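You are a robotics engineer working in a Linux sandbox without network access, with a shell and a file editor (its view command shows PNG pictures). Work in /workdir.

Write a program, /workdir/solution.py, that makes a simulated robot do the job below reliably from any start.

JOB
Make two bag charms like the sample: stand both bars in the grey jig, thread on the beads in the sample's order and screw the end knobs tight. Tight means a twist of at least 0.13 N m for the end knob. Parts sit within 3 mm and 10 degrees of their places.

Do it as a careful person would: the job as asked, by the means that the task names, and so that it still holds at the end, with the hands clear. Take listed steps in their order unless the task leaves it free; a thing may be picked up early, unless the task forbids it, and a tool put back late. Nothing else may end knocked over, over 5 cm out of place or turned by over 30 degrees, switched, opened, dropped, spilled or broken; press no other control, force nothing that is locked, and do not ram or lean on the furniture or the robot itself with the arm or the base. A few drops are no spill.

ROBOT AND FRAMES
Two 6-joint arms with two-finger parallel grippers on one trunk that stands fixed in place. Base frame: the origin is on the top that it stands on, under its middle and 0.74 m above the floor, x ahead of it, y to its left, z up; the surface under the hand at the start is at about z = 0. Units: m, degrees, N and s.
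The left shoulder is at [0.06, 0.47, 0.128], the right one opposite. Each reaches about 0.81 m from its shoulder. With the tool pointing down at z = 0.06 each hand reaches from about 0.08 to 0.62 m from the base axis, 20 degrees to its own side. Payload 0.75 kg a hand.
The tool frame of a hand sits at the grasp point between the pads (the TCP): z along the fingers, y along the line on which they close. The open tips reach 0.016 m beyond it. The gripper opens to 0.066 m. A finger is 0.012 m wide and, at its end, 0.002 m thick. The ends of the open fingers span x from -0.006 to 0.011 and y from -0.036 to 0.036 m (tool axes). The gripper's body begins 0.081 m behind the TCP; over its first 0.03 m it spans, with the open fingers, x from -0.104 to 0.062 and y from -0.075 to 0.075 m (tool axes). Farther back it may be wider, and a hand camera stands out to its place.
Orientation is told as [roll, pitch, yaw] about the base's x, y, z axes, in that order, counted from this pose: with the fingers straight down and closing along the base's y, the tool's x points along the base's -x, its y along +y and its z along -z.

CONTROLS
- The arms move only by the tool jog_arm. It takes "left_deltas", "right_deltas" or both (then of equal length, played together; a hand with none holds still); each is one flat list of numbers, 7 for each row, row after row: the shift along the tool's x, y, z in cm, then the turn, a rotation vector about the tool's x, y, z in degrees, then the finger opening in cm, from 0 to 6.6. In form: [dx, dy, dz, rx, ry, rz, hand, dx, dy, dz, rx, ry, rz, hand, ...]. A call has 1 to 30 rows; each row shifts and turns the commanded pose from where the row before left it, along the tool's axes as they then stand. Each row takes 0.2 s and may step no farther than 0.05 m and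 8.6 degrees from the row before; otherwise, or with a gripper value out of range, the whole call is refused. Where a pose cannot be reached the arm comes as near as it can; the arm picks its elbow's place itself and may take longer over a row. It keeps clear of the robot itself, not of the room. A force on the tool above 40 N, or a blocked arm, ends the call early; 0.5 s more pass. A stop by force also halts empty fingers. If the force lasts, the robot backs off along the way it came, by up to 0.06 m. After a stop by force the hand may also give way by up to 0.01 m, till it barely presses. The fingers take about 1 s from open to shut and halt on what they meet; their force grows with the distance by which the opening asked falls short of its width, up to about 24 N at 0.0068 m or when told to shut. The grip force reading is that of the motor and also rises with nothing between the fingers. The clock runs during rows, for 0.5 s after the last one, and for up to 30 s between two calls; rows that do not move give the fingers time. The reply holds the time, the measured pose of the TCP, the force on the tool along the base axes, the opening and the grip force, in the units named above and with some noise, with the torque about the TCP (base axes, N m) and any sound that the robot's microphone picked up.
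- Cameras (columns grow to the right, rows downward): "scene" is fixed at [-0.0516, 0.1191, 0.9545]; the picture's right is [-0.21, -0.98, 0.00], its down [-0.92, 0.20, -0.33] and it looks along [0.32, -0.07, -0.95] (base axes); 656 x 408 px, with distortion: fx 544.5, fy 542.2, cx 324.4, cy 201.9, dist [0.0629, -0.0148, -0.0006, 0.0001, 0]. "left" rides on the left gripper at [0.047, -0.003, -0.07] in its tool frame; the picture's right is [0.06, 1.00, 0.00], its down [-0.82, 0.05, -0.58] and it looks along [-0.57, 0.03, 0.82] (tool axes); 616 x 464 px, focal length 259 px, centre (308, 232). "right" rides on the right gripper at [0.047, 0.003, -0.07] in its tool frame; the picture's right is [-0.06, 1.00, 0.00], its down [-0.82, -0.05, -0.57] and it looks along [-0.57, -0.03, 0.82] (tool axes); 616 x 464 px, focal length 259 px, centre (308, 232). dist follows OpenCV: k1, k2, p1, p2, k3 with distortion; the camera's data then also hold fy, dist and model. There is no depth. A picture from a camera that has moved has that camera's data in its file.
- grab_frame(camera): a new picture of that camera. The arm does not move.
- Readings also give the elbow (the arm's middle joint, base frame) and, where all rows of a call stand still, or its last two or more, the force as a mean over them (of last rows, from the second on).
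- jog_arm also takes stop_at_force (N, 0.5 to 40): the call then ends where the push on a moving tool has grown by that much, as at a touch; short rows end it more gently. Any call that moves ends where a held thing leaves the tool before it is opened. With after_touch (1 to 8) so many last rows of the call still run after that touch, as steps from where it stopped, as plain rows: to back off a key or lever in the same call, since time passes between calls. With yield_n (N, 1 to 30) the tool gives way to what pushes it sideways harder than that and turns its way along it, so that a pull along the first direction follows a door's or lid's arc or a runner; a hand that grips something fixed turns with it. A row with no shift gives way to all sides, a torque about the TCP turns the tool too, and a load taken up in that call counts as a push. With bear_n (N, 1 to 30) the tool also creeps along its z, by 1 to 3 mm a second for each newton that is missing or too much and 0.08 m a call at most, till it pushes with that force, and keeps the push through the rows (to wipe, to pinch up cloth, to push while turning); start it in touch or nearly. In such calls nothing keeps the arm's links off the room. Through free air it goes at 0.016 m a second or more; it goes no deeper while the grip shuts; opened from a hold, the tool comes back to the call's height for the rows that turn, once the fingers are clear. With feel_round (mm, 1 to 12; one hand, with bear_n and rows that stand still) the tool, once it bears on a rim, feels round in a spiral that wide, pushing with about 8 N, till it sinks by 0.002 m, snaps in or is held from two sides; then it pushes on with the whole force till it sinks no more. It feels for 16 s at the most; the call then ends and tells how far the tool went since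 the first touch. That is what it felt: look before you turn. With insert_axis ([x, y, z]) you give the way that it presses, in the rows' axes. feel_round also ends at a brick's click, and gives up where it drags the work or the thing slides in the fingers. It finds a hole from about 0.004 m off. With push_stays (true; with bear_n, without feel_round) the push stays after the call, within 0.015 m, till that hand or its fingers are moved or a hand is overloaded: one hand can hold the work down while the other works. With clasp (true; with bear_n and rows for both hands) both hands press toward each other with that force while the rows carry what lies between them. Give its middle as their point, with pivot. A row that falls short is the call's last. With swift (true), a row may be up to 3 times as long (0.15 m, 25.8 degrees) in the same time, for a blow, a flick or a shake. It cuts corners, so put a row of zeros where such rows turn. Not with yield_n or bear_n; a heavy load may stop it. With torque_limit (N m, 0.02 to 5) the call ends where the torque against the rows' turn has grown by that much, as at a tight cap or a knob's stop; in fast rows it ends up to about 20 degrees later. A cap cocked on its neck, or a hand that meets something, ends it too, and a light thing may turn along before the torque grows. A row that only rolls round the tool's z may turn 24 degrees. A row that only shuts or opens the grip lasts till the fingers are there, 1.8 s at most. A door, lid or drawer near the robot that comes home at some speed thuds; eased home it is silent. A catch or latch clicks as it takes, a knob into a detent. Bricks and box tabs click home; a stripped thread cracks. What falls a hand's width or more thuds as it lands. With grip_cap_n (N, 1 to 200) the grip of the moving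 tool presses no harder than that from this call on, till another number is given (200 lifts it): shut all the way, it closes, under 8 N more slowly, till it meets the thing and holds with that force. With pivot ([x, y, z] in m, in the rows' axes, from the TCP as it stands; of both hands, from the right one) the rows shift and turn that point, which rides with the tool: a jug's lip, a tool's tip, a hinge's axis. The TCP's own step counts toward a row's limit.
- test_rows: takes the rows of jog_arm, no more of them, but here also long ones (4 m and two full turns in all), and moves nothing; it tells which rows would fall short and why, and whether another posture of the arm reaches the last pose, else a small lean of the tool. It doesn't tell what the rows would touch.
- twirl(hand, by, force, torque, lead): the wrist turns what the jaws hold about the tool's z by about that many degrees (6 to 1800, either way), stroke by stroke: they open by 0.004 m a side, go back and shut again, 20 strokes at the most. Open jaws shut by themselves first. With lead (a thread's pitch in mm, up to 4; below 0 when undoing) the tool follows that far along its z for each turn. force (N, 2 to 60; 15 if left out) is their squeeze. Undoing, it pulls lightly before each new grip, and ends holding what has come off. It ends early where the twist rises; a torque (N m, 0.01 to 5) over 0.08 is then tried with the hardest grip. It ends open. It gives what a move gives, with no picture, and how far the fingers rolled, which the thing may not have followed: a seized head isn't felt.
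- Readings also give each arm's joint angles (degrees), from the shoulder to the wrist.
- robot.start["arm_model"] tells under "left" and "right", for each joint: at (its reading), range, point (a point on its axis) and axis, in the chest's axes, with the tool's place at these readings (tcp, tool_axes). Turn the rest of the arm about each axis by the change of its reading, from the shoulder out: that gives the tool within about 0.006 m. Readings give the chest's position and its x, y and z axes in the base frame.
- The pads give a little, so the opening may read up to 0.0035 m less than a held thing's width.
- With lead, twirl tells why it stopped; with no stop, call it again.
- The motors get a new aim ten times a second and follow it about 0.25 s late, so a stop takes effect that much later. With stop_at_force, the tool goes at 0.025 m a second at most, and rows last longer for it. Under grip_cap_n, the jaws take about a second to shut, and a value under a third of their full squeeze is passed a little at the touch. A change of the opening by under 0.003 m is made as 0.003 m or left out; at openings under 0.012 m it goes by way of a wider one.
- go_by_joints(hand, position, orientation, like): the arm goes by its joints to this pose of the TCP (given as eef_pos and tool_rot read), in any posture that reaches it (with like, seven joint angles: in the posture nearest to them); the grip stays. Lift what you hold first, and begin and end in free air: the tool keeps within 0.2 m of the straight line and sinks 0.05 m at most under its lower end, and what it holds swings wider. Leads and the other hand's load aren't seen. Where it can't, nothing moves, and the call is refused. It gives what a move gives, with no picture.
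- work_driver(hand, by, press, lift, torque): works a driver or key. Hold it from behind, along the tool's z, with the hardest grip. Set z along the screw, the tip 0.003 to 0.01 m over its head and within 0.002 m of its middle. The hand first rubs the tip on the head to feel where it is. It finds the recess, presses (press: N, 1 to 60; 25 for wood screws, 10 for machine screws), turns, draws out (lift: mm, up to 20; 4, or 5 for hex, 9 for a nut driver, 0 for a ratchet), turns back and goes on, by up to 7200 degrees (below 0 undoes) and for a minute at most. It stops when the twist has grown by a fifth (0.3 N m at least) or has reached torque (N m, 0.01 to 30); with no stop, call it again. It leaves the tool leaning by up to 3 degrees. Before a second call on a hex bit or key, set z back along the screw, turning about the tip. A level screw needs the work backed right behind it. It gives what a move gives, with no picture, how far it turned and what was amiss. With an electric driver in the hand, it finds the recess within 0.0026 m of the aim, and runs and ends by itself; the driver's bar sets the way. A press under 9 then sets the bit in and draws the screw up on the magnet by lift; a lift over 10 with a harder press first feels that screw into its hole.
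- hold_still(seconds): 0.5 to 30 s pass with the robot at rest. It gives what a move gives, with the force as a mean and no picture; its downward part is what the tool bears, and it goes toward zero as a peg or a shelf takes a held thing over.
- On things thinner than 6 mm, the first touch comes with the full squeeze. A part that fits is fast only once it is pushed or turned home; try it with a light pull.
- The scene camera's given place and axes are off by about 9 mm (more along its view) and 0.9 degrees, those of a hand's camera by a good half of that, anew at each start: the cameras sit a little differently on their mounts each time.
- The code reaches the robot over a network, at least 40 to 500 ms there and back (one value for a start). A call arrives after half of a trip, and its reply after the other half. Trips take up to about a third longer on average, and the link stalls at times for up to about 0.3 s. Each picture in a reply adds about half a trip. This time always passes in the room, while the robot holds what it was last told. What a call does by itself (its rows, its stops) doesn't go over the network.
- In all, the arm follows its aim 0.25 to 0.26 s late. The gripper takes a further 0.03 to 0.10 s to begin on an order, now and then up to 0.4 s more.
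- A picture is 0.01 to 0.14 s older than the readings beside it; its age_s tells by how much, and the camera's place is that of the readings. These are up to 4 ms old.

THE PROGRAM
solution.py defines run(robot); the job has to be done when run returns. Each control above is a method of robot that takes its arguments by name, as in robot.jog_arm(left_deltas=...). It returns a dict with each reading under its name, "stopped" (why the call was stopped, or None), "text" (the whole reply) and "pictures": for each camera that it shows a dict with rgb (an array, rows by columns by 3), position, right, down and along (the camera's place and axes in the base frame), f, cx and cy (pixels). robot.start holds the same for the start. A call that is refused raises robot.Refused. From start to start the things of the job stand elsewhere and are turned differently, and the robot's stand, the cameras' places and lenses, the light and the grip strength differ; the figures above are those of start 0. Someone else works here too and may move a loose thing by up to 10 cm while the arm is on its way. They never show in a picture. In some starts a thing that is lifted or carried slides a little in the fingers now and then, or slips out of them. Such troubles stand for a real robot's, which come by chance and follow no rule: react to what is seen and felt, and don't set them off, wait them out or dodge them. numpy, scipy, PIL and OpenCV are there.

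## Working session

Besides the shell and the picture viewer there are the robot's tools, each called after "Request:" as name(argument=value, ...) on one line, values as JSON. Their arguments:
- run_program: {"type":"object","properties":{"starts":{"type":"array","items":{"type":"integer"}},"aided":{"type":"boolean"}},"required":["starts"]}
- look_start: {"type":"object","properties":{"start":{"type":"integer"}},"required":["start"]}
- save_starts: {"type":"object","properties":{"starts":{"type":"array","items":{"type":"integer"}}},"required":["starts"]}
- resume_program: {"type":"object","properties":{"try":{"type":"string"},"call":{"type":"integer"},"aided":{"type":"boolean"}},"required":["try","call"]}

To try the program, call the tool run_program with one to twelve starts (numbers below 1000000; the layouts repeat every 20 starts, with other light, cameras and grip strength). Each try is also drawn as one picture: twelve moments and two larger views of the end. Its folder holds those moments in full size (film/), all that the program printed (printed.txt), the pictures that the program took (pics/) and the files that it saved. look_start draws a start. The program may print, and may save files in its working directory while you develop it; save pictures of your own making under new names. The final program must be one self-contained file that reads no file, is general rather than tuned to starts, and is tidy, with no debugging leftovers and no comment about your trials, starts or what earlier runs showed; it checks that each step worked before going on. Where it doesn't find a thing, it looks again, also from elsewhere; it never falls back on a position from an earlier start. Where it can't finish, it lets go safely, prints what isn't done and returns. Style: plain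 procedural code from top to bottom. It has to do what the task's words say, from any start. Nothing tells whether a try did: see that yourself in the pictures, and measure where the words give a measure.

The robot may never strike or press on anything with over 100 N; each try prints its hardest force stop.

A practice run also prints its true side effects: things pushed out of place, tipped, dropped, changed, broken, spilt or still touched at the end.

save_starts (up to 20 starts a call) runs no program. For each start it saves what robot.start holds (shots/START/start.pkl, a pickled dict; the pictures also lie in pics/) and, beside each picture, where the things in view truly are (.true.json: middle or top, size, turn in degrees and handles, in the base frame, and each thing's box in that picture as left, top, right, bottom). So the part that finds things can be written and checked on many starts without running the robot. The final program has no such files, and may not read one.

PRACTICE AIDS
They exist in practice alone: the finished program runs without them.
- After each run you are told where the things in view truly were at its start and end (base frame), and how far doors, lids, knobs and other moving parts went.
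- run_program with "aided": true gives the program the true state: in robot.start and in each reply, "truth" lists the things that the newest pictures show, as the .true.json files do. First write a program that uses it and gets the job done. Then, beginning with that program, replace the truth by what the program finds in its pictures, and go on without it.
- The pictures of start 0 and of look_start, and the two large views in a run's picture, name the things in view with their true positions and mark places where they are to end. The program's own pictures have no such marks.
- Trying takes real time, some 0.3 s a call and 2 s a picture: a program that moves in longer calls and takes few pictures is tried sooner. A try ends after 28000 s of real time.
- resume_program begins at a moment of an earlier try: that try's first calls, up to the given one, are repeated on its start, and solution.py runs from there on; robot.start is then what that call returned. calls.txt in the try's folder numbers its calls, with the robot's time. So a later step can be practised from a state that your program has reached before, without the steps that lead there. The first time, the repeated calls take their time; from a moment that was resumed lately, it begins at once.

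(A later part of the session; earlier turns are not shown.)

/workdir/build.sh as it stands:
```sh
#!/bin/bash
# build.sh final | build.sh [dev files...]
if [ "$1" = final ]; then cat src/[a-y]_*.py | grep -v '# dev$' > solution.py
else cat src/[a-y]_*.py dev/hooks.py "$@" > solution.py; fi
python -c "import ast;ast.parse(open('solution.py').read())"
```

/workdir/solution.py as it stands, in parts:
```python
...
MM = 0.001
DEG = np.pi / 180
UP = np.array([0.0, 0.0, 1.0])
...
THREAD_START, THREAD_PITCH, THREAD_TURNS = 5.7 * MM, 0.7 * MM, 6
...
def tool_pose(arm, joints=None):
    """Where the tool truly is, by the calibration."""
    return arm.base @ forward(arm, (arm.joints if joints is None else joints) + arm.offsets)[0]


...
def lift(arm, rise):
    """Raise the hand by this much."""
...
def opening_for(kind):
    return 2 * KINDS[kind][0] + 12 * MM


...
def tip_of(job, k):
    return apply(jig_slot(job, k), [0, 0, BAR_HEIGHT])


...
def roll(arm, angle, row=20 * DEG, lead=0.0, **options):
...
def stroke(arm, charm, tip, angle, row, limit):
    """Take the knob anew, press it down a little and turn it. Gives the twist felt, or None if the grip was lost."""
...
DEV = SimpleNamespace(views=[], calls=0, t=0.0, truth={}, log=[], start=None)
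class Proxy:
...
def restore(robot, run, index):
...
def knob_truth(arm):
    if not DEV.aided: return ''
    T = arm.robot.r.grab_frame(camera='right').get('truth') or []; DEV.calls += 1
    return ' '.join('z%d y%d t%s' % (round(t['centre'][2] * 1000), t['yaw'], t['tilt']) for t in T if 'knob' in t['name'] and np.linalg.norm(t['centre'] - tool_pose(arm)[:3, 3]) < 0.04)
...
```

Request:
run_program(starts=[37,38,39,40,41,42,43,44])

```text
start 37: the program ran to its end; ended at 791 s after 666 calls; force stops 0; side effects: none; picture: runs/039_start37/film.png
truly, at the start (base frame, m): beading jig middle [0.201, -0.018, 0.012], turned -175.0 degrees; charm bar middle [0.275, -0.114, 0.055], turned -73.0 degrees; teal bead middle [0.357, 0.29, 0.011], turned 113.0 degrees; white bead middle [0.391, 0.211, 0.009], turned 113.0 degrees; pink bead middle [0.272, 0.253, 0.012], turned 113.0 degrees; yellow bead middle [0.306, 0.174, 0.009], turned 113.0 degrees; blue bead middle [0.289, 0.214, 0.011], turned 113.0 degrees; charm bar middle [0.29, -0.161, 0.055], turned -73.0 degrees; teal bead middle [0.298, 0.311, 0.011], turned 113.0 degrees; white bead middle [0.332, 0.232, 0.009], turned 113.0 degrees; pink bead middle [0.349, 0.192, 0.012], turned 113.0 degrees; yellow bead middle [0.255, 0.293, 0.009], turned 113.0 degrees; blue bead middle [0.374, 0.25, 0.011], turned 113.0 degrees; end knob middle [0.383, -0.102, 0.008], turned 97.0 degrees; end knob middle [0.211, -0.131, 0.008], turned 79.0 degrees; rack side middle [0.312, -0.475, 0.085], turned -90.0 degrees
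truly, at the end (base frame, m): beading jig middle [0.201, -0.018, 0.012], turned -175.0 degrees; charm bar middle [0.236, -0.015, 0.057], turned -178.0 degrees; teal bead middle [0.236, -0.015, 0.04], turned 89.0 degrees; white bead middle [0.166, -0.021, 0.052], turned 55.0 degrees; pink bead middle [0.166, -0.021, 0.065], turned 81.0 degrees; yellow bead middle [0.236, -0.015, 0.078], turned 72.0 degrees; blue bead middle [0.166, -0.021, 0.089], turned 92.0 degrees; charm bar middle [0.166, -0.021, 0.057], turned -177.0 degrees; teal bead middle [0.166, -0.02, 0.04], turned 84.0 degrees; white bead middle [0.235, -0.014, 0.052], turned 93.0 degrees; pink bead middle [0.236, -0.014, 0.065], turned 42.0 degrees; yellow bead middle [0.166, -0.02, 0.078], turned 65.0 degrees; blue bead middle [0.236, -0.015, 0.089], turned 71.0 degrees; end knob middle [0.236, -0.015, 0.104], turned -163.0 degrees; end knob middle [0.166, -0.021, 0.104], turned 101.0 degrees; rack side middle [0.312, -0.405, 0.085], turned -90.0 degrees
Charm 1 is done.
Charm 2 is done.
0 events; ['turned 2263 [0.12, 0.17, 0.16]', 'turned 2364 [0.14, 0.11, 0.09, 0.11, 0.11, 0.13]']

start 38: the program ran to its end; ended at 805 s after 660 calls; force stops 0; side effects: none; picture: runs/039_start38/film.png
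truly, at the start (base frame, m): beading jig middle [0.291, -0.018, 0.012], turned -105.0 degrees; charm bar middle [0.308, -0.186, 0.055], turned -78.0 degrees; teal bead middle [0.27, 0.211, 0.011], turned 67.0 degrees; white bead middle [0.237, 0.131, 0.009], turned 67.0 degrees; pink bead middle [0.185, 0.246, 0.012], turned 67.0 degrees; yellow bead middle [0.152, 0.167, 0.009], turned 67.0 degrees; blue bead middle [0.168, 0.206, 0.011], turned 67.0 degrees; charm bar middle [0.319, -0.234, 0.055], turned -78.0 degrees; teal bead middle [0.244, 0.268, 0.011], turned 67.0 degrees; white bead middle [0.211, 0.189, 0.009], turned 67.0 degrees; pink bead middle [0.194, 0.149, 0.012], turned 67.0 degrees; yellow bead middle [0.201, 0.286, 0.009], turned 67.0 degrees; blue bead middle [0.253, 0.171, 0.011], turned 67.0 degrees; end knob middle [0.173, -0.094, 0.008], turned -87.0 degrees; end knob middle [0.037, -0.264, 0.008], turned -16.0 degrees; sample charm middle [0.424, -0.033, 0.075], turned -72.0 degrees
truly, at the end (base frame, m): beading jig middle [0.291, -0.018, 0.012], turned -105.0 degrees; charm bar middle [0.3, 0.016, 0.057], turned -107.0 degrees; teal bead middle [0.3, 0.015, 0.04], turned 88.0 degrees; white bead middle [0.282, -0.052, 0.052], turned 105.0 degrees; pink bead middle [0.3, 0.016, 0.065], turned 63.0 degrees; yellow bead middle [0.282, -0.051, 0.078], turned 67.0 degrees; blue bead middle [0.282, -0.052, 0.089], turned 78.0 degrees; charm bar middle [0.282, -0.052, 0.057], turned -107.0 degrees; teal bead middle [0.282, -0.052, 0.04], turned 54.0 degrees; white bead middle [0.3, 0.015, 0.052], turned 35.0 degrees; pink bead middle [0.282, -0.052, 0.065], turned 112.0 degrees; yellow bead middle [0.299, 0.015, 0.078], turned 46.0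 degrees; blue bead middle [0.299, 0.015, 0.089], turned 45.0 degrees; end knob middle [0.3, 0.016, 0.104], turned -143.0 degrees; end knob middle [0.282, -0.052, 0.104], turned -91.0 degrees; rack side middle [0.262, -0.455, 0.085], turned -90.0 degrees
Charm 1 is done.
Charm 2 is done.
0 events; ['turned 2265 [0.23, 0.16, 0.23]', 'turned 2273 [0.17, 0.15, 0.15]']

start 39: the program ran to its end; ended at 924 s after 665 calls; force stops 0; side effects: none; picture: runs/039_start39/film.png
truly, at the start (base frame, m): beading jig middle [0.237, -0.041, 0.012], turned 122.0 degrees; charm bar middle [0.246, -0.213, 0.055], turned -98.0 degrees; teal bead middle [0.245, 0.196, 0.011], turned 88.0 degrees; white bead middle [0.242, 0.11, 0.009], turned 88.0 degrees; pink bead middle [0.153, 0.199, 0.012], turned 88.0 degrees; yellow bead middle [0.151, 0.113, 0.009], turned 88.0 degrees; blue bead middle [0.152, 0.156, 0.011], turned 88.0 degrees; charm bar middle [0.239, -0.263, 0.055], turned -98.0 degrees; teal bead middle [0.2, 0.24, 0.011], turned 88.0 degrees; white bead middle [0.198, 0.154, 0.009], turned 88.0 degrees; pink bead middle [0.197, 0.111, 0.012], turned 88.0 degrees; yellow bead middle [0.154, 0.241, 0.009], turned 88.0 degrees; blue bead middle [0.244, 0.153, 0.011], turned 88.0 degrees; end knob middle [0.288, -0.15, 0.008], turned -26.0 degrees; end knob middle [0.327, -0.283, 0.008], turned -123.0 degrees; sample charm middle [0.454, -0.013, 0.075], turned -98.0 degrees
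truly, at the end (base frame, m): beading jig middle [0.237, -0.041, 0.012], turned 122.0 degrees; charm bar middle [0.218, -0.011, 0.057], turned -59.0 degrees; teal bead middle [0.218, -0.012, 0.04], turned 95.0 degrees; white bead middle [0.255, -0.071, 0.052], turned 129.0 degrees; pink bead middle [0.218, -0.011, 0.065], turned 94.0 degrees; yellow bead middle [0.255, -0.07, 0.078], turned 88.0 degrees; blue bead middle [0.255, -0.07, 0.089], turned 85.0 degrees; charm bar middle [0.255, -0.07, 0.057], turned 121.0 degrees; teal bead middle [0.256, -0.071, 0.04], turned 75.0 degrees; white bead middle [0.218, -0.012, 0.052], turned 97.0 degrees; pink bead middle [0.255, -0.071, 0.065], turned 135.0 degrees; yellow bead middle [0.218, -0.011, 0.078], turned 78.0 degrees; blue bead middle [0.218, -0.011, 0.089], turned 78.0 degrees; end knob middle [0.255, -0.07, 0.104], turned 87.0 degrees; end knob middle [0.218, -0.011, 0.104], turned -105.0 degrees; rack side middle [0.312, -0.455, 0.085], turned -90.0 degrees
Charm 1 is done.
Charm 2 is done.
[144 235s v49]   held SLID 0.84 c0.65 s0.84 w 13.2 [-0.56 -0.08 13.16]
[329 435s v88] NOT PICKED pink
2 events; ['turned 2267 [0.13, 0.13, 0.14]', 'turned 2283 [0.13, 0.14, 0.09]']

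start 40: the program ran to its end; ended at 931 s after 644 calls; force stops 0; side effects: none; picture: runs/039_start40/film.png
truly, at the start (base frame, m): beading jig middle [0.217, -0.044, 0.012], turned 161.0 degrees; charm bar middle [0.18, -0.156, 0.055], turned -86.0 degrees; teal bead middle [0.38, 0.209, 0.011], turned 89.0 degrees; white bead middle [0.379, 0.123, 0.009], turned 89.0 degrees; pink bead middle [0.288, 0.21, 0.012], turned 89.0 degrees; yellow bead middle [0.287, 0.124, 0.009], turned 89.0 degrees; blue bead middle [0.288, 0.167, 0.011], turned 89.0 degrees; charm bar middle [0.184, -0.206, 0.055], turned -86.0 degrees; teal bead middle [0.335, 0.253, 0.011], turned 89.0 degrees; white bead middle [0.334, 0.167, 0.009], turned 89.0 degrees; pink bead middle [0.333, 0.124, 0.012], turned 89.0 degrees; yellow bead middle [0.289, 0.253, 0.009], turned 89.0 degrees; blue bead middle [0.38, 0.166, 0.011], turned 89.0 degrees; end knob middle [0.334, -0.214, 0.008], turned 105.0 degrees; end knob middle [0.401, -0.242, 0.008], turned 149.0 degrees; sample charm middle [0.431, -0.127, 0.075], turned -122.0 degrees
truly, at the end (base frame, m): beading jig middle [0.217, -0.044, 0.012], turned 161.0 degrees; charm bar middle [0.25, -0.056, 0.057], turned 158.0 degrees; teal bead middle [0.185, -0.032, 0.04], turned 90.0 degrees; white bead middle [0.25, -0.055, 0.052], turned 125.0 degrees; pink bead middle [0.251, -0.055, 0.065], turned 58.0 degrees; yellow bead middle [0.185, -0.032, 0.078], turned 66.0 degrees; blue bead middle [0.251, -0.055, 0.089], turned 61.0 degrees; charm bar middle [0.184, -0.033, 0.057], turned 160.0 degrees; teal bead middle [0.251, -0.055, 0.04], turned 85.0 degrees; white bead middle [0.185, -0.033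, 0.052], turned 99.0 degrees; pink bead middle [0.183, -0.033, 0.065], turned 40.0 degrees; yellow bead middle [0.25, -0.055, 0.078], turned 40.0 degrees; blue bead middle [0.184, -0.033, 0.089], turned 48.0 degrees; end knob middle [0.25, -0.056, 0.104], turned -91.0 degrees; end knob middle [0.184, -0.033, 0.104], turned -99.0 degrees; rack side middle [0.312, -0.455, 0.085], turned -90.0 degrees
Charm 1 is done.
Charm 2 is done.
[269 367s v71]   held SLID 0.55 c1.00 s0.62 w 13.5 [-0.53  0.   11.39]
[403 524s v98] NOT PICKED knob
2 events; ['turned 2281 [0.16, 0.19, 0.21]', 'turned 2283 [0.14, 0.16, 0.1]']

start 41: the program ran to its end; ended at 826 s after 675 calls; force stops 0; side effects: none; picture: runs/039_start41/film.png
truly, at the start (base frame, m): beading jig middle [0.311, -0.051, 0.012], turned 178.0 degrees; charm bar middle [0.219, -0.149, 0.055], turned -65.0 degrees; teal bead middle [0.263, 0.232, 0.011], turned 97.0 degrees; white bead middle [0.273, 0.146, 0.009], turned 97.0 degrees; pink bead middle [0.172, 0.221, 0.012], turned 97.0 degrees; yellow bead middle [0.182, 0.136, 0.009], turned 97.0 degrees; blue bead middle [0.177, 0.179, 0.011], turned 97.0 degrees; charm bar middle [0.24, -0.195, 0.055], turned -65.0 degrees; teal bead middle [0.213, 0.269, 0.011], turned 97.0 degrees; white bead middle [0.223, 0.184, 0.009], turned 97.0 degrees; pink bead middle [0.228, 0.141, 0.012], turned 97.0 degrees; yellow bead middle [0.167, 0.264, 0.009], turned 97.0 degrees; blue bead middle [0.268, 0.189, 0.011], turned 97.0 degrees; end knob middle [0.213, -0.08, 0.008], turned 91.0 degrees; end knob middle [0.373, -0.252, 0.008], turned -156.0 degrees; rack side middle [0.312, -0.455, 0.085], turned -90.0 degrees
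truly, at the end (base frame, m): beading jig middle [0.311, -0.051, 0.012], turned 178.0 degrees; charm bar middle [0.346, -0.052, 0.057], turned 176.0 degrees; teal bead middle [0.277, -0.049, 0.04], turned 79.0 degrees; white bead middle [0.345, -0.052, 0.052], turned 140.0 degrees; pink bead middle [0.345, -0.052, 0.065], turned 64.0 degrees; yellow bead middle [0.277, -0.049, 0.078], turned 91.0 degrees; blue bead middle [0.276, -0.049, 0.089], turned 82.0 degrees; charm bar middle [0.276, -0.05, 0.057], turned 175.0 degrees; teal bead middle [0.346, -0.051, 0.04], turned 98.0 degrees; white bead middle [0.276, -0.05, 0.052], turned 84.0 degrees; pink bead middle [0.276, -0.049, 0.065], turned 45.0 degrees; yellow bead middle [0.346, -0.052, 0.078], turned 92.0 degrees; blue bead middle [0.346, -0.052, 0.089], turned 109.0 degrees; end knob middle [0.276, -0.05, 0.104], turned 116.0 degrees; end knob middle [0.346, -0.052, 0.104], turned -150.0 degrees; rack side middle [0.312, -0.455, 0.085], turned -90.0 degrees
Trying again, as a bar is out of reach.
Charm 1 is done.
Charm 2 is done.
[165 230s v48] MISSED white
[249 307s v66] TROUBLE thread_bead a bar is out of reach [171.74 181.9
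2 events; ['turned 2281 [0.18, 0.21, 0.2]', 'turned 2261 [0.1, 0.21, 0.16]']

start 42: the program ran to its end; ended at 771 s after 672 calls; force stops 0; side effects: none; picture: runs/039_start42/film.png
truly, at the start (base frame, m): beading jig middle [0.211, -0.025, 0.012], turned -49.0 degrees; charm bar middle [0.339, -0.173, 0.055], turned -84.0 degrees; teal bead middle [0.367, 0.215, 0.011], turned 102.0 degrees; white bead middle [0.385, 0.131, 0.009], turned 102.0 degrees; pink bead middle [0.277, 0.196, 0.012], turned 102.0 degrees; yellow bead middle [0.295, 0.112, 0.009], turned 102.0 degrees; blue bead middle [0.286, 0.154, 0.011], turned 102.0 degrees; charm bar middle [0.344, -0.222, 0.055], turned -84.0 degrees; teal bead middle [0.313, 0.248, 0.011], turned 102.0 degrees; white bead middle [0.331, 0.164, 0.009], turned 102.0 degrees; pink bead middle [0.34, 0.121, 0.012], turned 102.0 degrees; yellow bead middle [0.268, 0.238, 0.009], turned 102.0 degrees; blue bead middle [0.376, 0.173, 0.011], turned 102.0 degrees; end knob middle [0.264, -0.144, 0.008], turned -127.0 degrees; end knob middle [0.371, -0.3, 0.008], turned 155.0 degrees; sample charm middle [0.352, -0.071, 0.075], turned -90.0 degrees
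truly, at the end (base frame, m): beading jig middle [0.211, -0.025, 0.012], turned -49.0 degrees; charm bar middle [0.234, -0.051, 0.057], turned -52.0 degrees; teal bead middle [0.188, 0.002, 0.04], turned 106.0 degrees; white bead middle [0.234, -0.051, 0.052], turned 104.0 degrees; pink bead middle [0.234, -0.051, 0.065], turned 44.0 degrees; yellow bead middle [0.187, 0.002, 0.078], turned 96.0 degrees; blue bead middle [0.234, -0.051, 0.089], turned 55.0 degrees; charm bar middle [0.188, 0.002, 0.057], turned 131.0 degrees; teal bead middle [0.234, -0.051, 0.04], turned 92.0 degrees; white bead middle [0.188, 0.002, 0.052], turned 104.0 degrees; pink bead middle [0.187, 0.002, 0.065], turned 46.0 degrees; yellow bead middle [0.234, -0.051, 0.078], turned 70.0 degrees; blue bead middle [0.188, 0.002, 0.089], turned 66.0 degrees; end knob middle [0.234, -0.051, 0.104], turned 58.0 degrees; end knob middle [0.188, 0.002, 0.104], turned -96.0 degrees; rack side middle [0.312, -0.455, 0.085], turned -90.0 degrees
Charm 1 is done.
Charm 2 is done.
0 events; ['turned 2274 [0.03, 0.02, 0.17]', 'turned 2580 [0.15, 0.15, 0.19]', 'turned 2281 [0.13, 0.17, 0.12]']

start 43: the program ran to its end; ended at 960 s after 656 calls; force stops 0; side effects: none; picture: runs/039_start43/film.png
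truly, at the start (base frame, m): beading jig middle [0.248, -0.03, 0.012], turned -56.0 degrees; charm bar middle [0.226, -0.153, 0.055], turned -96.0 degrees; teal bead middle [0.279, 0.228, 0.011], turned 88.0 degrees; white bead middle [0.277, 0.142, 0.009], turned 88.0 degrees; pink bead middle [0.187, 0.23, 0.012], turned 88.0 degrees; yellow bead middle [0.185, 0.144, 0.009], turned 88.0 degrees; blue bead middle [0.186, 0.187, 0.011], turned 88.0 degrees; charm bar middle [0.221, -0.203, 0.055], turned -96.0 degrees; teal bead middle [0.234, 0.272, 0.011], turned 88.0 degrees; white bead middle [0.232, 0.186, 0.009], turned 88.0 degrees; pink bead middle [0.231, 0.143, 0.012], turned 88.0 degrees; yellow bead middle [0.188, 0.273, 0.009], turned 88.0 degrees; blue bead middle [0.278, 0.185, 0.011], turned 88.0 degrees; end knob middle [0.368, -0.206, 0.008], turned 91.0 degrees; end knob middle [0.255, -0.311, 0.008], turned -125.0 degrees; sample charm middle [0.477, -0.057, 0.075], turned -87.0 degrees
truly, at the end (base frame, m): beading jig middle [0.248, -0.03, 0.012], turned -56.0 degrees; charm bar middle [0.228, -0.001, 0.057], turned -58.0 degrees; teal bead middle [0.228, -0.001, 0.04], turned 105.0 degrees; white bead middle [0.267, -0.058, 0.052], turned 95.0 degrees; pink bead middle [0.267, -0.059, 0.065], turned 69.0 degrees; yellow bead middle [0.228, -0.001, 0.078], turned 80.0 degrees; blue bead middle [0.268, -0.059, 0.089], turned 65.0 degrees; charm bar middle [0.267, -0.059, 0.057], turned -58.0 degrees; teal bead middle [0.267, -0.059, 0.04], turned 69.0 degrees; white bead middle [0.228, -0.002, 0.052], turned 99.0 degrees; pink bead middle [0.228, -0.001, 0.065], turned 59.0 degrees; yellow bead middle [0.267, -0.059, 0.078], turned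 68.0 degrees; blue bead middle [0.228, -0.001, 0.089], turned 63.0 degrees; end knob middle [0.267, -0.059, 0.104], turned 81.0 degrees; end knob middle [0.228, -0.001, 0.104], turned -75.0 degrees; rack side middle [0.312, -0.455, 0.085], turned -90.0 degrees
Charm 1 is done.
Charm 2 is done.
0 events; ['turned 2268 [0.16, 0.13, 0.1]', 'turned 2283 [0.16, 0.1, 0.15]']

start 44: the program ran to its end; ended at 803 s after 636 calls; force stops 0; side effects: none; picture: runs/039_start44/film.png
truly, at the start (base frame, m): beading jig middle [0.187, -0.056, 0.012], turned -33.0 degrees; charm bar middle [0.338, -0.198, 0.055], turned -63.0 degrees; teal bead middle [0.277, 0.157, 0.011], turned 90.0 degrees; white bead middle [0.277, 0.071, 0.009], turned 90.0 degrees; pink bead middle [0.185, 0.157, 0.012], turned 90.0 degrees; yellow bead middle [0.185, 0.071, 0.009], turned 90.0 degrees; blue bead middle [0.185, 0.114, 0.011], turned 90.0 degrees; charm bar middle [0.361, -0.243, 0.055], turned -63.0 degrees; teal bead middle [0.231, 0.2, 0.011], turned 90.0 degrees; white bead middle [0.231, 0.114, 0.009], turned 90.0 degrees; pink bead middle [0.231, 0.071, 0.012], turned 90.0 degrees; yellow bead middle [0.185, 0.2, 0.009], turned 90.0 degrees; blue bead middle [0.277, 0.114, 0.011], turned 90.0 degrees; end knob middle [0.325, -0.111, 0.008], turned 163.0 degrees; end knob middle [0.189, -0.261, 0.008], turned -113.0 degrees; sample charm middle [0.436, -0.052, 0.075], turned -99.0 degrees
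truly, at the end (base frame, m): beading jig middle [0.187, -0.056, 0.012], turned -33.0 degrees; charm bar middle [0.158, -0.036, 0.057], turned -36.0 degrees; teal bead middle [0.158, -0.036, 0.04], turned 71.0 degrees; white bead middle [0.216, -0.075, 0.052], turned 123.0 degrees; pink bead middle [0.216, -0.074, 0.065], turned 69.0 degrees; yellow bead middle [0.158, -0.036, 0.078], turned 25.0 degrees; blue bead middle [0.216, -0.074, 0.089], turned 71.0 degrees; charm bar middle [0.216, -0.075, 0.057], turned -36.0 degrees; teal bead middle [0.216, -0.075, 0.04], turned 100.0 degrees; white bead middle [0.158, -0.036, 0.052], turned 114.0 degrees; pink bead middle [0.158, -0.036, 0.065], turned 29.0 degrees; yellow bead middle [0.217, -0.075, 0.078], turned 71.0 degrees; blue bead middle [0.158, -0.036, 0.089], turned 61.0 degrees; end knob middle [0.158, -0.036, 0.104], turned 106.0 degrees; end knob middle [0.216, -0.075, 0.104], turned -116.0 degrees; rack side middle [0.312, -0.455, 0.085], turned -90.0 degrees
Charm 1 is done.
Charm 2 is done.
0 events; ['turned 2266 [0.13, 0.12, 0.13]', 'turned 2275 [0.14, 0.19, 0.14]']
```

```bash
cd /workdir && for s in 37 44 39; do grep -E "KNOB|TIGHT" runs/039_start$s/log.txt | cut -c1-70; done; grep -E "stroke" runs/039_start37/log.txt | tail -9 | cut -c1-70;  for r in runs/039*; do echo $r $(grep -h -o "grip_force[^,]*" $r/calls.txt | head -1) $(grep "of 30" $r/log.txt | grep -c STOP) $(grep -c "of 30" $r/log.txt) $(grep "of 30" $r/log.txt | head -1 | grep -o "w [0-9.]*"); done; cat dev/e8.py | head -40; tail -3 runs/039_start37/calls.txt | cut -c1-200
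```

```text
[430 444s v104] KNOB on bar 0.42 c1.00 s0.81 [ 0.59 -0.51 -0.02]
[518 585s v104] TIGHTENED? turned 2263 [0.12, 0.17, 0.16]
[521 588s v105] KNOB on bar 0.53 c1.00 s0.81 [ 0.34 -0.45 -0.05]
[549 620s v111] KNOB on bar 0.78 c1.00 s0.81 [ 0.13 -0.24 -0.14]
[660 782s v111] TIGHTENED? turned 2364 [0.14, 0.11, 0.09, 0.11, 0.11, 
[663 784s v112] KNOB on bar 0.62 c1.00 s0.80 [ 0.03 -0.34 -0.08]
[423 468s v104] KNOB on bar 0.75 c1.00 s0.83 [ 0.53 -0.41  0.01]
[516 618s v104] TIGHTENED? turned 2266 [0.13, 0.12, 0.13]
[520 622s v105] KNOB on bar 0.68 c1.00 s0.81 [-0.25 -0.06 -0.01]
[544 644s v111] KNOB on bar 0.50 c1.00 s0.81 [ 0.78 -0.52 -0.04]
[630 794s v111] TIGHTENED? turned 2275 [0.14, 0.19, 0.14]
[633 796s v112] KNOB on bar 0.70 c1.00 s0.79 [-0.52 -0.05 -0.09]
[444 569s v113] KNOB on bar 0.75 c1.00 s0.84 [ 0.15  0.26 -0.1 ]
[538 725s v113] TIGHTENED? turned 2267 [0.13, 0.13, 0.14]
[541 728s v114] KNOB on bar 0.78 c1.00 s0.82 [ 0.21  0.25 -0.1 ]
[569 761s v120] KNOB on bar 0.93 c1.00 s0.82 [-0.57  1.14  0.01]
[659 914s v120] TIGHTENED? turned 2283 [0.13, 0.14, 0.09]
[662 917s v121] KNOB on bar 0.75 c1.00 s0.81 [-0.47  0.91  0.03]
[600 707s v111]    stroke 220 of 220 Tz 0.06 w 13.7  
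[608 719s v111]    stroke 219 of 220 Tz 0.03 w 13.7  
[614 731s v111]    stroke 213 of 220 Tz -0.01 w 13.7 STOP 
[620 738s v111]    stroke 29 of 30 Tz 0.14 w 13.7  
[626 745s v111]    stroke 29 of 30 Tz 0.11 w 13.7  
[632 752s v111]    stroke 30 of 30 Tz 0.09 w 13.7  
[639 761s v111]    stroke 29 of 30 Tz 0.11 w 14.0  
[645 768s v111]    stroke 29 of 30 Tz 0.11 w 14.0  
[658 780s v111]    stroke 29 of 30 Tz 0.13 w 14.0  
runs/039_start37 0 9 w 14.0
runs/039_start38 1 6 w 13.8
runs/039_start39 0 6 w 13.9
runs/039_start40 0 6 w 14.0
runs/039_start41 0 6 w 13.9
runs/039_start42 0 9 w 13.3
runs/039_start43 0 6 w 14.0
runs/039_start44 0 6 w 13.7

def run(robot):
    room = {}; out = []
    for name in ('left', 'right'):
        arm = make_arm(robot, name, room)
        if name == 'right': take_readings(arm, last)
        for place in ([0.25, 0.28, 0.2], [0.3, 0.1, 0.2], [0.25, -0.02, 0.2]):
            p = np.array(place) * [1, arm.side, 1]
            if name == 'left' and place[1] > 0.2:
                other = make_arm(robot, 'right', room); park(other)
            if name == 'right' and place[1] > 0.2:
                arm = other
            goal = pose(p, tool_axes(heading(p - arm.points[1])))
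            move(arm, goal); relax(arm)
            q0 = arm.joints.copy(); cmd = q0 + arm.lead; rows = []
            for d in np.radians([2, 1.6, 1.2, .9, .6, .3, 0, -.3, -.6, -1, -1.5, -2, -1.6, -1.2, -.9, -.6, -.3, 0, .3, .6, 1, 1.5, 2, 0, -1.5, 1, -1.5, 0]):
                new = q0 + d * np.array([1, 1, -1, 1, 1, 1])
                F = [forward(arm, q)[0] for q in (cmd, (cmd + new) / 2, new)]; last = send_rows(arm, [difference(*F[:2]), difference(*F[1:])]); cmd = new
                rows.append(np.r_[new - q0, arm.joints - q0, arm.force])
            arm.lead = cmd - arm.joints
            out.append((name, place, q0, np.array(rows)))
        park(arm)
    pickle.dump(out, open("loops.pk", "wb"))
664 785.6 s jog_arm
665 786.4 s jog_arm
666 790.6 s jog_arm
```

```bash
cd /workdir && cat > dev/e9.py <<'E'

def run(robot):
    robot = Proxy(robot)
    p = robot.start['right_eef_pos']
    name, index = {37: ('039_start37', 111), 44: ('039_start44', 104), 39: ('039_start39', 120)}[RUN]
    job = restore(robot, name, index); arm = job.right; arm.grip = opening_for('knob'); arm.lead = np.zeros(6)
    k = int(np.argmin([np.linalg.norm(tip_of(job, j)[:2] - tool_pose(arm)[:2, 3]) for j in (0, 1)]))
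    charm = job.charms[k]; charm.turned = 40.; tip = tip_of(job, k)
    print('start', knob_truth(arm))
    for deeper, row, limits in ((0, 6, (.10, .12, .13, .14, .15, .17)), (0, 12, (.13, .15, .17)), (2, 6, (.13, .15, .17, .19))):
        out = []
        for limit in limits:
            stroke(arm, charm, tip - UP * deeper * MM, 48 * DEG, row * DEG, limit)
            l = [l for l in DEV.log if 'stroke' in l][-1].split()
            out.append('%.2f:%s%s Tz%s %s' % (limit, l[4], '*' if 'STOP' in l else '', l[8], l[-2]))
        print('deeper', deeper, 'row', row, ' | '.join(out))
    lift(arm, 0.04); out = []
    for limit in (.02, .03, .04, .06):
        roll(arm, -24 * DEG - arm.joints[5]); s = arm.joints[5]; r = roll(arm, 48 * DEG, 6 * DEG, THREAD_PITCH, torque_limit=limit)
        out.append('%.2f:%.0f%s Tz%.2f' % (limit, (arm.joints[5] - s) / DEG, '*' * bool(r['stopped']), r['right_torque'][2]))
    print('free', ' | '.join(out))
E
./build.sh dev/e9.py; echo "RUN = 37" >> solution.py
```

```text
(no output)
```

Request:
resume_program(try="039_start37", call=660, aided=true)

```text
start 37: the program ran to its end; ended at 912 s after 114 calls; force stops 0; side effects: none; picture: runs/040_start37/film.png
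truly, at the start (base frame, m): beading jig middle [0.201, -0.018, 0.012], turned -175.0 degrees; charm bar middle [0.275, -0.114, 0.055], turned -73.0 degrees; teal bead middle [0.357, 0.29, 0.011], turned 113.0 degrees; white bead middle [0.391, 0.211, 0.009], turned 113.0 degrees; pink bead middle [0.272, 0.253, 0.012], turned 113.0 degrees; yellow bead middle [0.306, 0.174, 0.009], turned 113.0 degrees; blue bead middle [0.289, 0.214, 0.011], turned 113.0 degrees; charm bar middle [0.29, -0.161, 0.055], turned -73.0 degrees; teal bead middle [0.298, 0.311, 0.011], turned 113.0 degrees; white bead middle [0.332, 0.232, 0.009], turned 113.0 degrees; pink bead middle [0.349, 0.192, 0.012], turned 113.0 degrees; yellow bead middle [0.255, 0.293, 0.009], turned 113.0 degrees; blue bead middle [0.374, 0.25, 0.011], turned 113.0 degrees; end knob middle [0.383, -0.102, 0.008], turned 97.0 degrees; end knob middle [0.211, -0.131, 0.008], turned 79.0 degrees; rack side middle [0.312, -0.475, 0.085], turned -90.0 degrees
truly, at the end (base frame, m): beading jig middle [0.201, -0.018, 0.012], turned -175.0 degrees; charm bar middle [0.236, -0.015, 0.057], turned -177.0 degrees; teal bead middle [0.236, -0.015, 0.04], turned 86.0 degrees; white bead middle [0.166, -0.021, 0.052], turned 55.0 degrees; pink bead middle [0.166, -0.021, 0.065], turned 81.0 degrees; yellow bead middle [0.235, -0.015, 0.078], turned 63.0 degrees; blue bead middle [0.166, -0.021, 0.089], turned 92.0 degrees; charm bar middle [0.166, -0.021, 0.057], turned -177.0 degrees; teal bead middle [0.166, -0.02, 0.04], turned 84.0 degrees; white bead middle [0.235, -0.014, 0.052], turned 88.0 degrees; pink bead middle [0.236, -0.014, 0.065], turned 35.0 degrees; yellow bead middle [0.166, -0.02, 0.078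], turned 65.0 degrees; blue bead middle [0.236, -0.015, 0.089], turned 60.0 degrees; end knob middle [0.236, -0.015, 0.104], turned 163.0 degrees; end knob middle [0.166, -0.021, 0.104], turned 101.0 degrees; sample charm middle [0.368, -0.004, 0.075], turned -78.0 degrees
start z104 y-163 t0
deeper 0 row 6 0.10:6* Tz-0.05 y-161 | 0.12:14* Tz-0.02 y-163 | 0.13:25* Tz0.0 y-163 | 0.14:47 Tz0.06 y-169 | 0.15:32* Tz0.01 y-170 | 0.17:47 Tz0.08 y-173
deeper 0 row 12 0.13:32* Tz-0.04 y-171 | 0.15:47 Tz0.12 y-175 | 0.17:47 Tz0.14 y-177
deeper 2 row 6 0.13:47 Tz0.13 y-179 | 0.15:43* Tz-0.03 y-178 | 0.17:47 Tz0.03 y163 | 0.19:47 Tz0.12 y161
free 0.02:48 Tz0.01 | 0.03:47 Tz0.04 | 0.04:47 Tz0.02 | 0.06:48 Tz-0.01
```

```bash
cd /workdir && grep -h -i "heard" runs/*/printed.txt runs/*/log.txt | cut -c1-120 | sed 's/call [0-9]*//' | sort | uniq -c | sort -rn | head -5; cat > dev/e9.py <<'E'

def state(arm):
    T = arm.robot.r.grab_frame(camera='right').get('truth') or []
    near = [t for t in T if np.linalg.norm((t['centre'] - tool_pose(arm)[:3, 3])[:2]) < 0.02]
    return ' '.join('%s z%.0f y%d' % (t['name'].split()[-1][:2] if 'bead' not in t['name'] else t['name'][:2], t['centre'][2] * 1000, t['yaw']) for t in sorted(near, key=lambda t: -t['centre'][2]) if t['name'][:2] in ('en', 'bl', 'ch'))
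def run(robot):
    robot = Proxy(robot)
    name, index = {37: ('039_start37', 111), 44: ('039_start44', 104), 39: ('039_start39', 120)}[RUN]
    job = restore(robot, name, index); arm = job.right; arm.grip = opening_for('knob'); arm.lead = np.zeros(6)
    k = int(np.argmin([np.linalg.norm(tip_of(job, j)[:2] - tool_pose(arm)[:2, 3]) for j in (0, 1)]))
    charm = job.charms[k]; charm.turned = 40.; tip = tip_of(job, k)
    print('start', state(arm)); DEV.aided = False
    for n in range(30):
        stroke(arm, charm, tip, 48 * DEG, 6 * DEG, 0.3)
        l = [l for l in DEV.log if 'stroke' in l][-1].split()
        print(l[4], '*' * ('STOP' in l), 'Tz', l[8], 'w', l[10], state(arm))
    print([l for l in DEV.log if 'heard' in l])
E
./build.sh dev/e9.py; echo "RUN = 37" >> solution.py
```

```text
      1 [190 274s v56] DROPPED at [215.01 -64.42 113.68] 20 ['persist', 'thread_bead', 'set_on_bar', 'move', 'send_aims', 'send_
      1 250 lag 0.7 Tz -0.03 w 0.0405   heard: thud
      1    [ heard: thud]
```

Request:
resume_program(try="039_start37", call=660, aided=true)

```text
start 37: the program ran to its end; ended at 1042 s after 236 calls; force stops 0; side effects: none; picture: runs/041_start37/film.png
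truly, at the start (base frame, m): beading jig middle [0.201, -0.018, 0.012], turned -175.0 degrees; charm bar middle [0.275, -0.114, 0.055], turned -73.0 degrees; teal bead middle [0.357, 0.29, 0.011], turned 113.0 degrees; white bead middle [0.391, 0.211, 0.009], turned 113.0 degrees; pink bead middle [0.272, 0.253, 0.012], turned 113.0 degrees; yellow bead middle [0.306, 0.174, 0.009], turned 113.0 degrees; blue bead middle [0.289, 0.214, 0.011], turned 113.0 degrees; charm bar middle [0.29, -0.161, 0.055], turned -73.0 degrees; teal bead middle [0.298, 0.311, 0.011], turned 113.0 degrees; white bead middle [0.332, 0.232, 0.009], turned 113.0 degrees; pink bead middle [0.349, 0.192, 0.012], turned 113.0 degrees; yellow bead middle [0.255, 0.293, 0.009], turned 113.0 degrees; blue bead middle [0.374, 0.25, 0.011], turned 113.0 degrees; end knob middle [0.383, -0.102, 0.008], turned 97.0 degrees; end knob middle [0.211, -0.131, 0.008], turned 79.0 degrees; rack side middle [0.312, -0.475, 0.085], turned -90.0 degrees
truly, at the end (base frame, m): beading jig middle [0.201, -0.018, 0.012], turned -175.0 degrees; charm bar middle [0.236, -0.015, 0.057], turned -178.0 degrees; teal bead middle [0.236, -0.015, 0.04], turned 84.0 degrees; white bead middle [0.166, -0.02, 0.052], turned 55.0 degrees; pink bead middle [0.166, -0.021, 0.065], turned 81.0 degrees; yellow bead middle [0.236, -0.015, 0.078], turned 56.0 degrees; blue bead middle [0.166, -0.021, 0.089], turned 92.0 degrees; charm bar middle [0.166, -0.021, 0.057], turned -177.0 degrees; teal bead middle [0.166, -0.02, 0.04], turned 84.0 degrees; white bead middle [0.235, -0.014, 0.052], turned 84.0 degrees; pink bead middle [0.236, -0.014, 0.065], turned 29.0 degrees; yellow bead middle [0.166, -0.02, 0.078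], turned 65.0 degrees; blue bead middle [0.236, -0.015, 0.089], turned 50.0 degrees; end knob middle [0.236, -0.015, 0.104], turned 159.0 degrees; end knob middle [0.166, -0.021, 0.104], turned 101.0 degrees; sample charm middle [0.368, -0.004, 0.075], turned -78.0 degrees
start kn z104 y-163 bl z89 y71 ba z57 y-178
47  Tz 0.15 w 14.0 kn z104 y-166 bl z89 y69 ba z57 y-178
47  Tz 0.14 w 13.7 kn z104 y-168 bl z89 y68 ba z57 y-177
47  Tz 0.09 w 13.7 kn z105 y-167 bl z90 y69 ba z58 y-175
47  Tz 0.06 w 14.0 kn z104 y-171 bl z89 y67 ba z57 y-177
47  Tz 0.13 w 14.0 kn z104 y-173 bl z89 y65 ba z57 y-177
46  Tz 0.19 w 14.0 kn z104 y-175 bl z89 y64 ba z57 y-177
47  Tz 0.17 w 14.0 kn z104 y-177 bl z89 y63 ba z57 y-177
47  Tz 0.14 w 14.0 kn z104 y-178 bl z89 y63 ba z57 y-177
46  Tz 0.14 w 14.0 kn z104 y-180 bl z89 y62 ba z57 y-177
46  Tz 0.16 w 14.0 kn z104 y178 bl z89 y61 ba z57 y-177
47  Tz 0.19 w 13.7 kn z104 y177 bl z89 y60 ba z57 y-177
46  Tz 0.19 w 14.0 kn z104 y175 bl z89 y59 ba z57 y-178
47  Tz 0.14 w 14.0 kn z104 y173 bl z89 y58 ba z57 y-177
47  Tz 0.14 w 13.7 kn z104 y172 bl z89 y57 ba z57 y-177
47  Tz 0.2 w 13.7 kn z104 y171 bl z89 y57 ba z57 y-178
47  Tz 0.11 w 14.0 kn z104 y170 bl z89 y56 ba z57 y-178
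47  Tz 0.13 w 13.7 kn z104 y170 bl z89 y56 ba z57 y-177
47  Tz 0.14 w 14.0 kn z104 y168 bl z89 y55 ba z57 y-178
47  Tz 0.11 w 13.7 kn z104 y168 bl z89 y55 ba z57 y-177
47  Tz 0.15 w 13.3 kn z104 y166 bl z89 y54 ba z57 y-178
47  Tz 0.17 w 13.7 kn z104 y166 bl z89 y54 ba z57 y-178
47  Tz 0.19 w 13.7 kn z104 y167 bl z90 y56 ba z58 y-175
47  Tz 0.11 w 13.7 kn z104 y164 bl z89 y53 ba z57 y-178
47  Tz 0.17 w 13.7 kn z104 y163 bl z89 y53 ba z57 y-178
47  Tz 0.17 w 13.7 kn z104 y162 bl z89 y52 ba z57 y-178
47  Tz 0.1 w 13.7 kn z104 y162 bl z89 y52 ba z57 y-178
48 * Tz 0.03 w 0.0 kn z104 y164 bl z89 y54 ba z57 y-175
47  Tz 0.1 w 13.7 kn z104 y160 bl z89 y51 ba z57 y-178
47  Tz 0.18 w 13.7 kn z104 y160 bl z89 y51 ba z57 y-178
47  Tz 0.11 w 13.7 kn z104 y159 bl z89 y50 ba z57 y-178
[]
```

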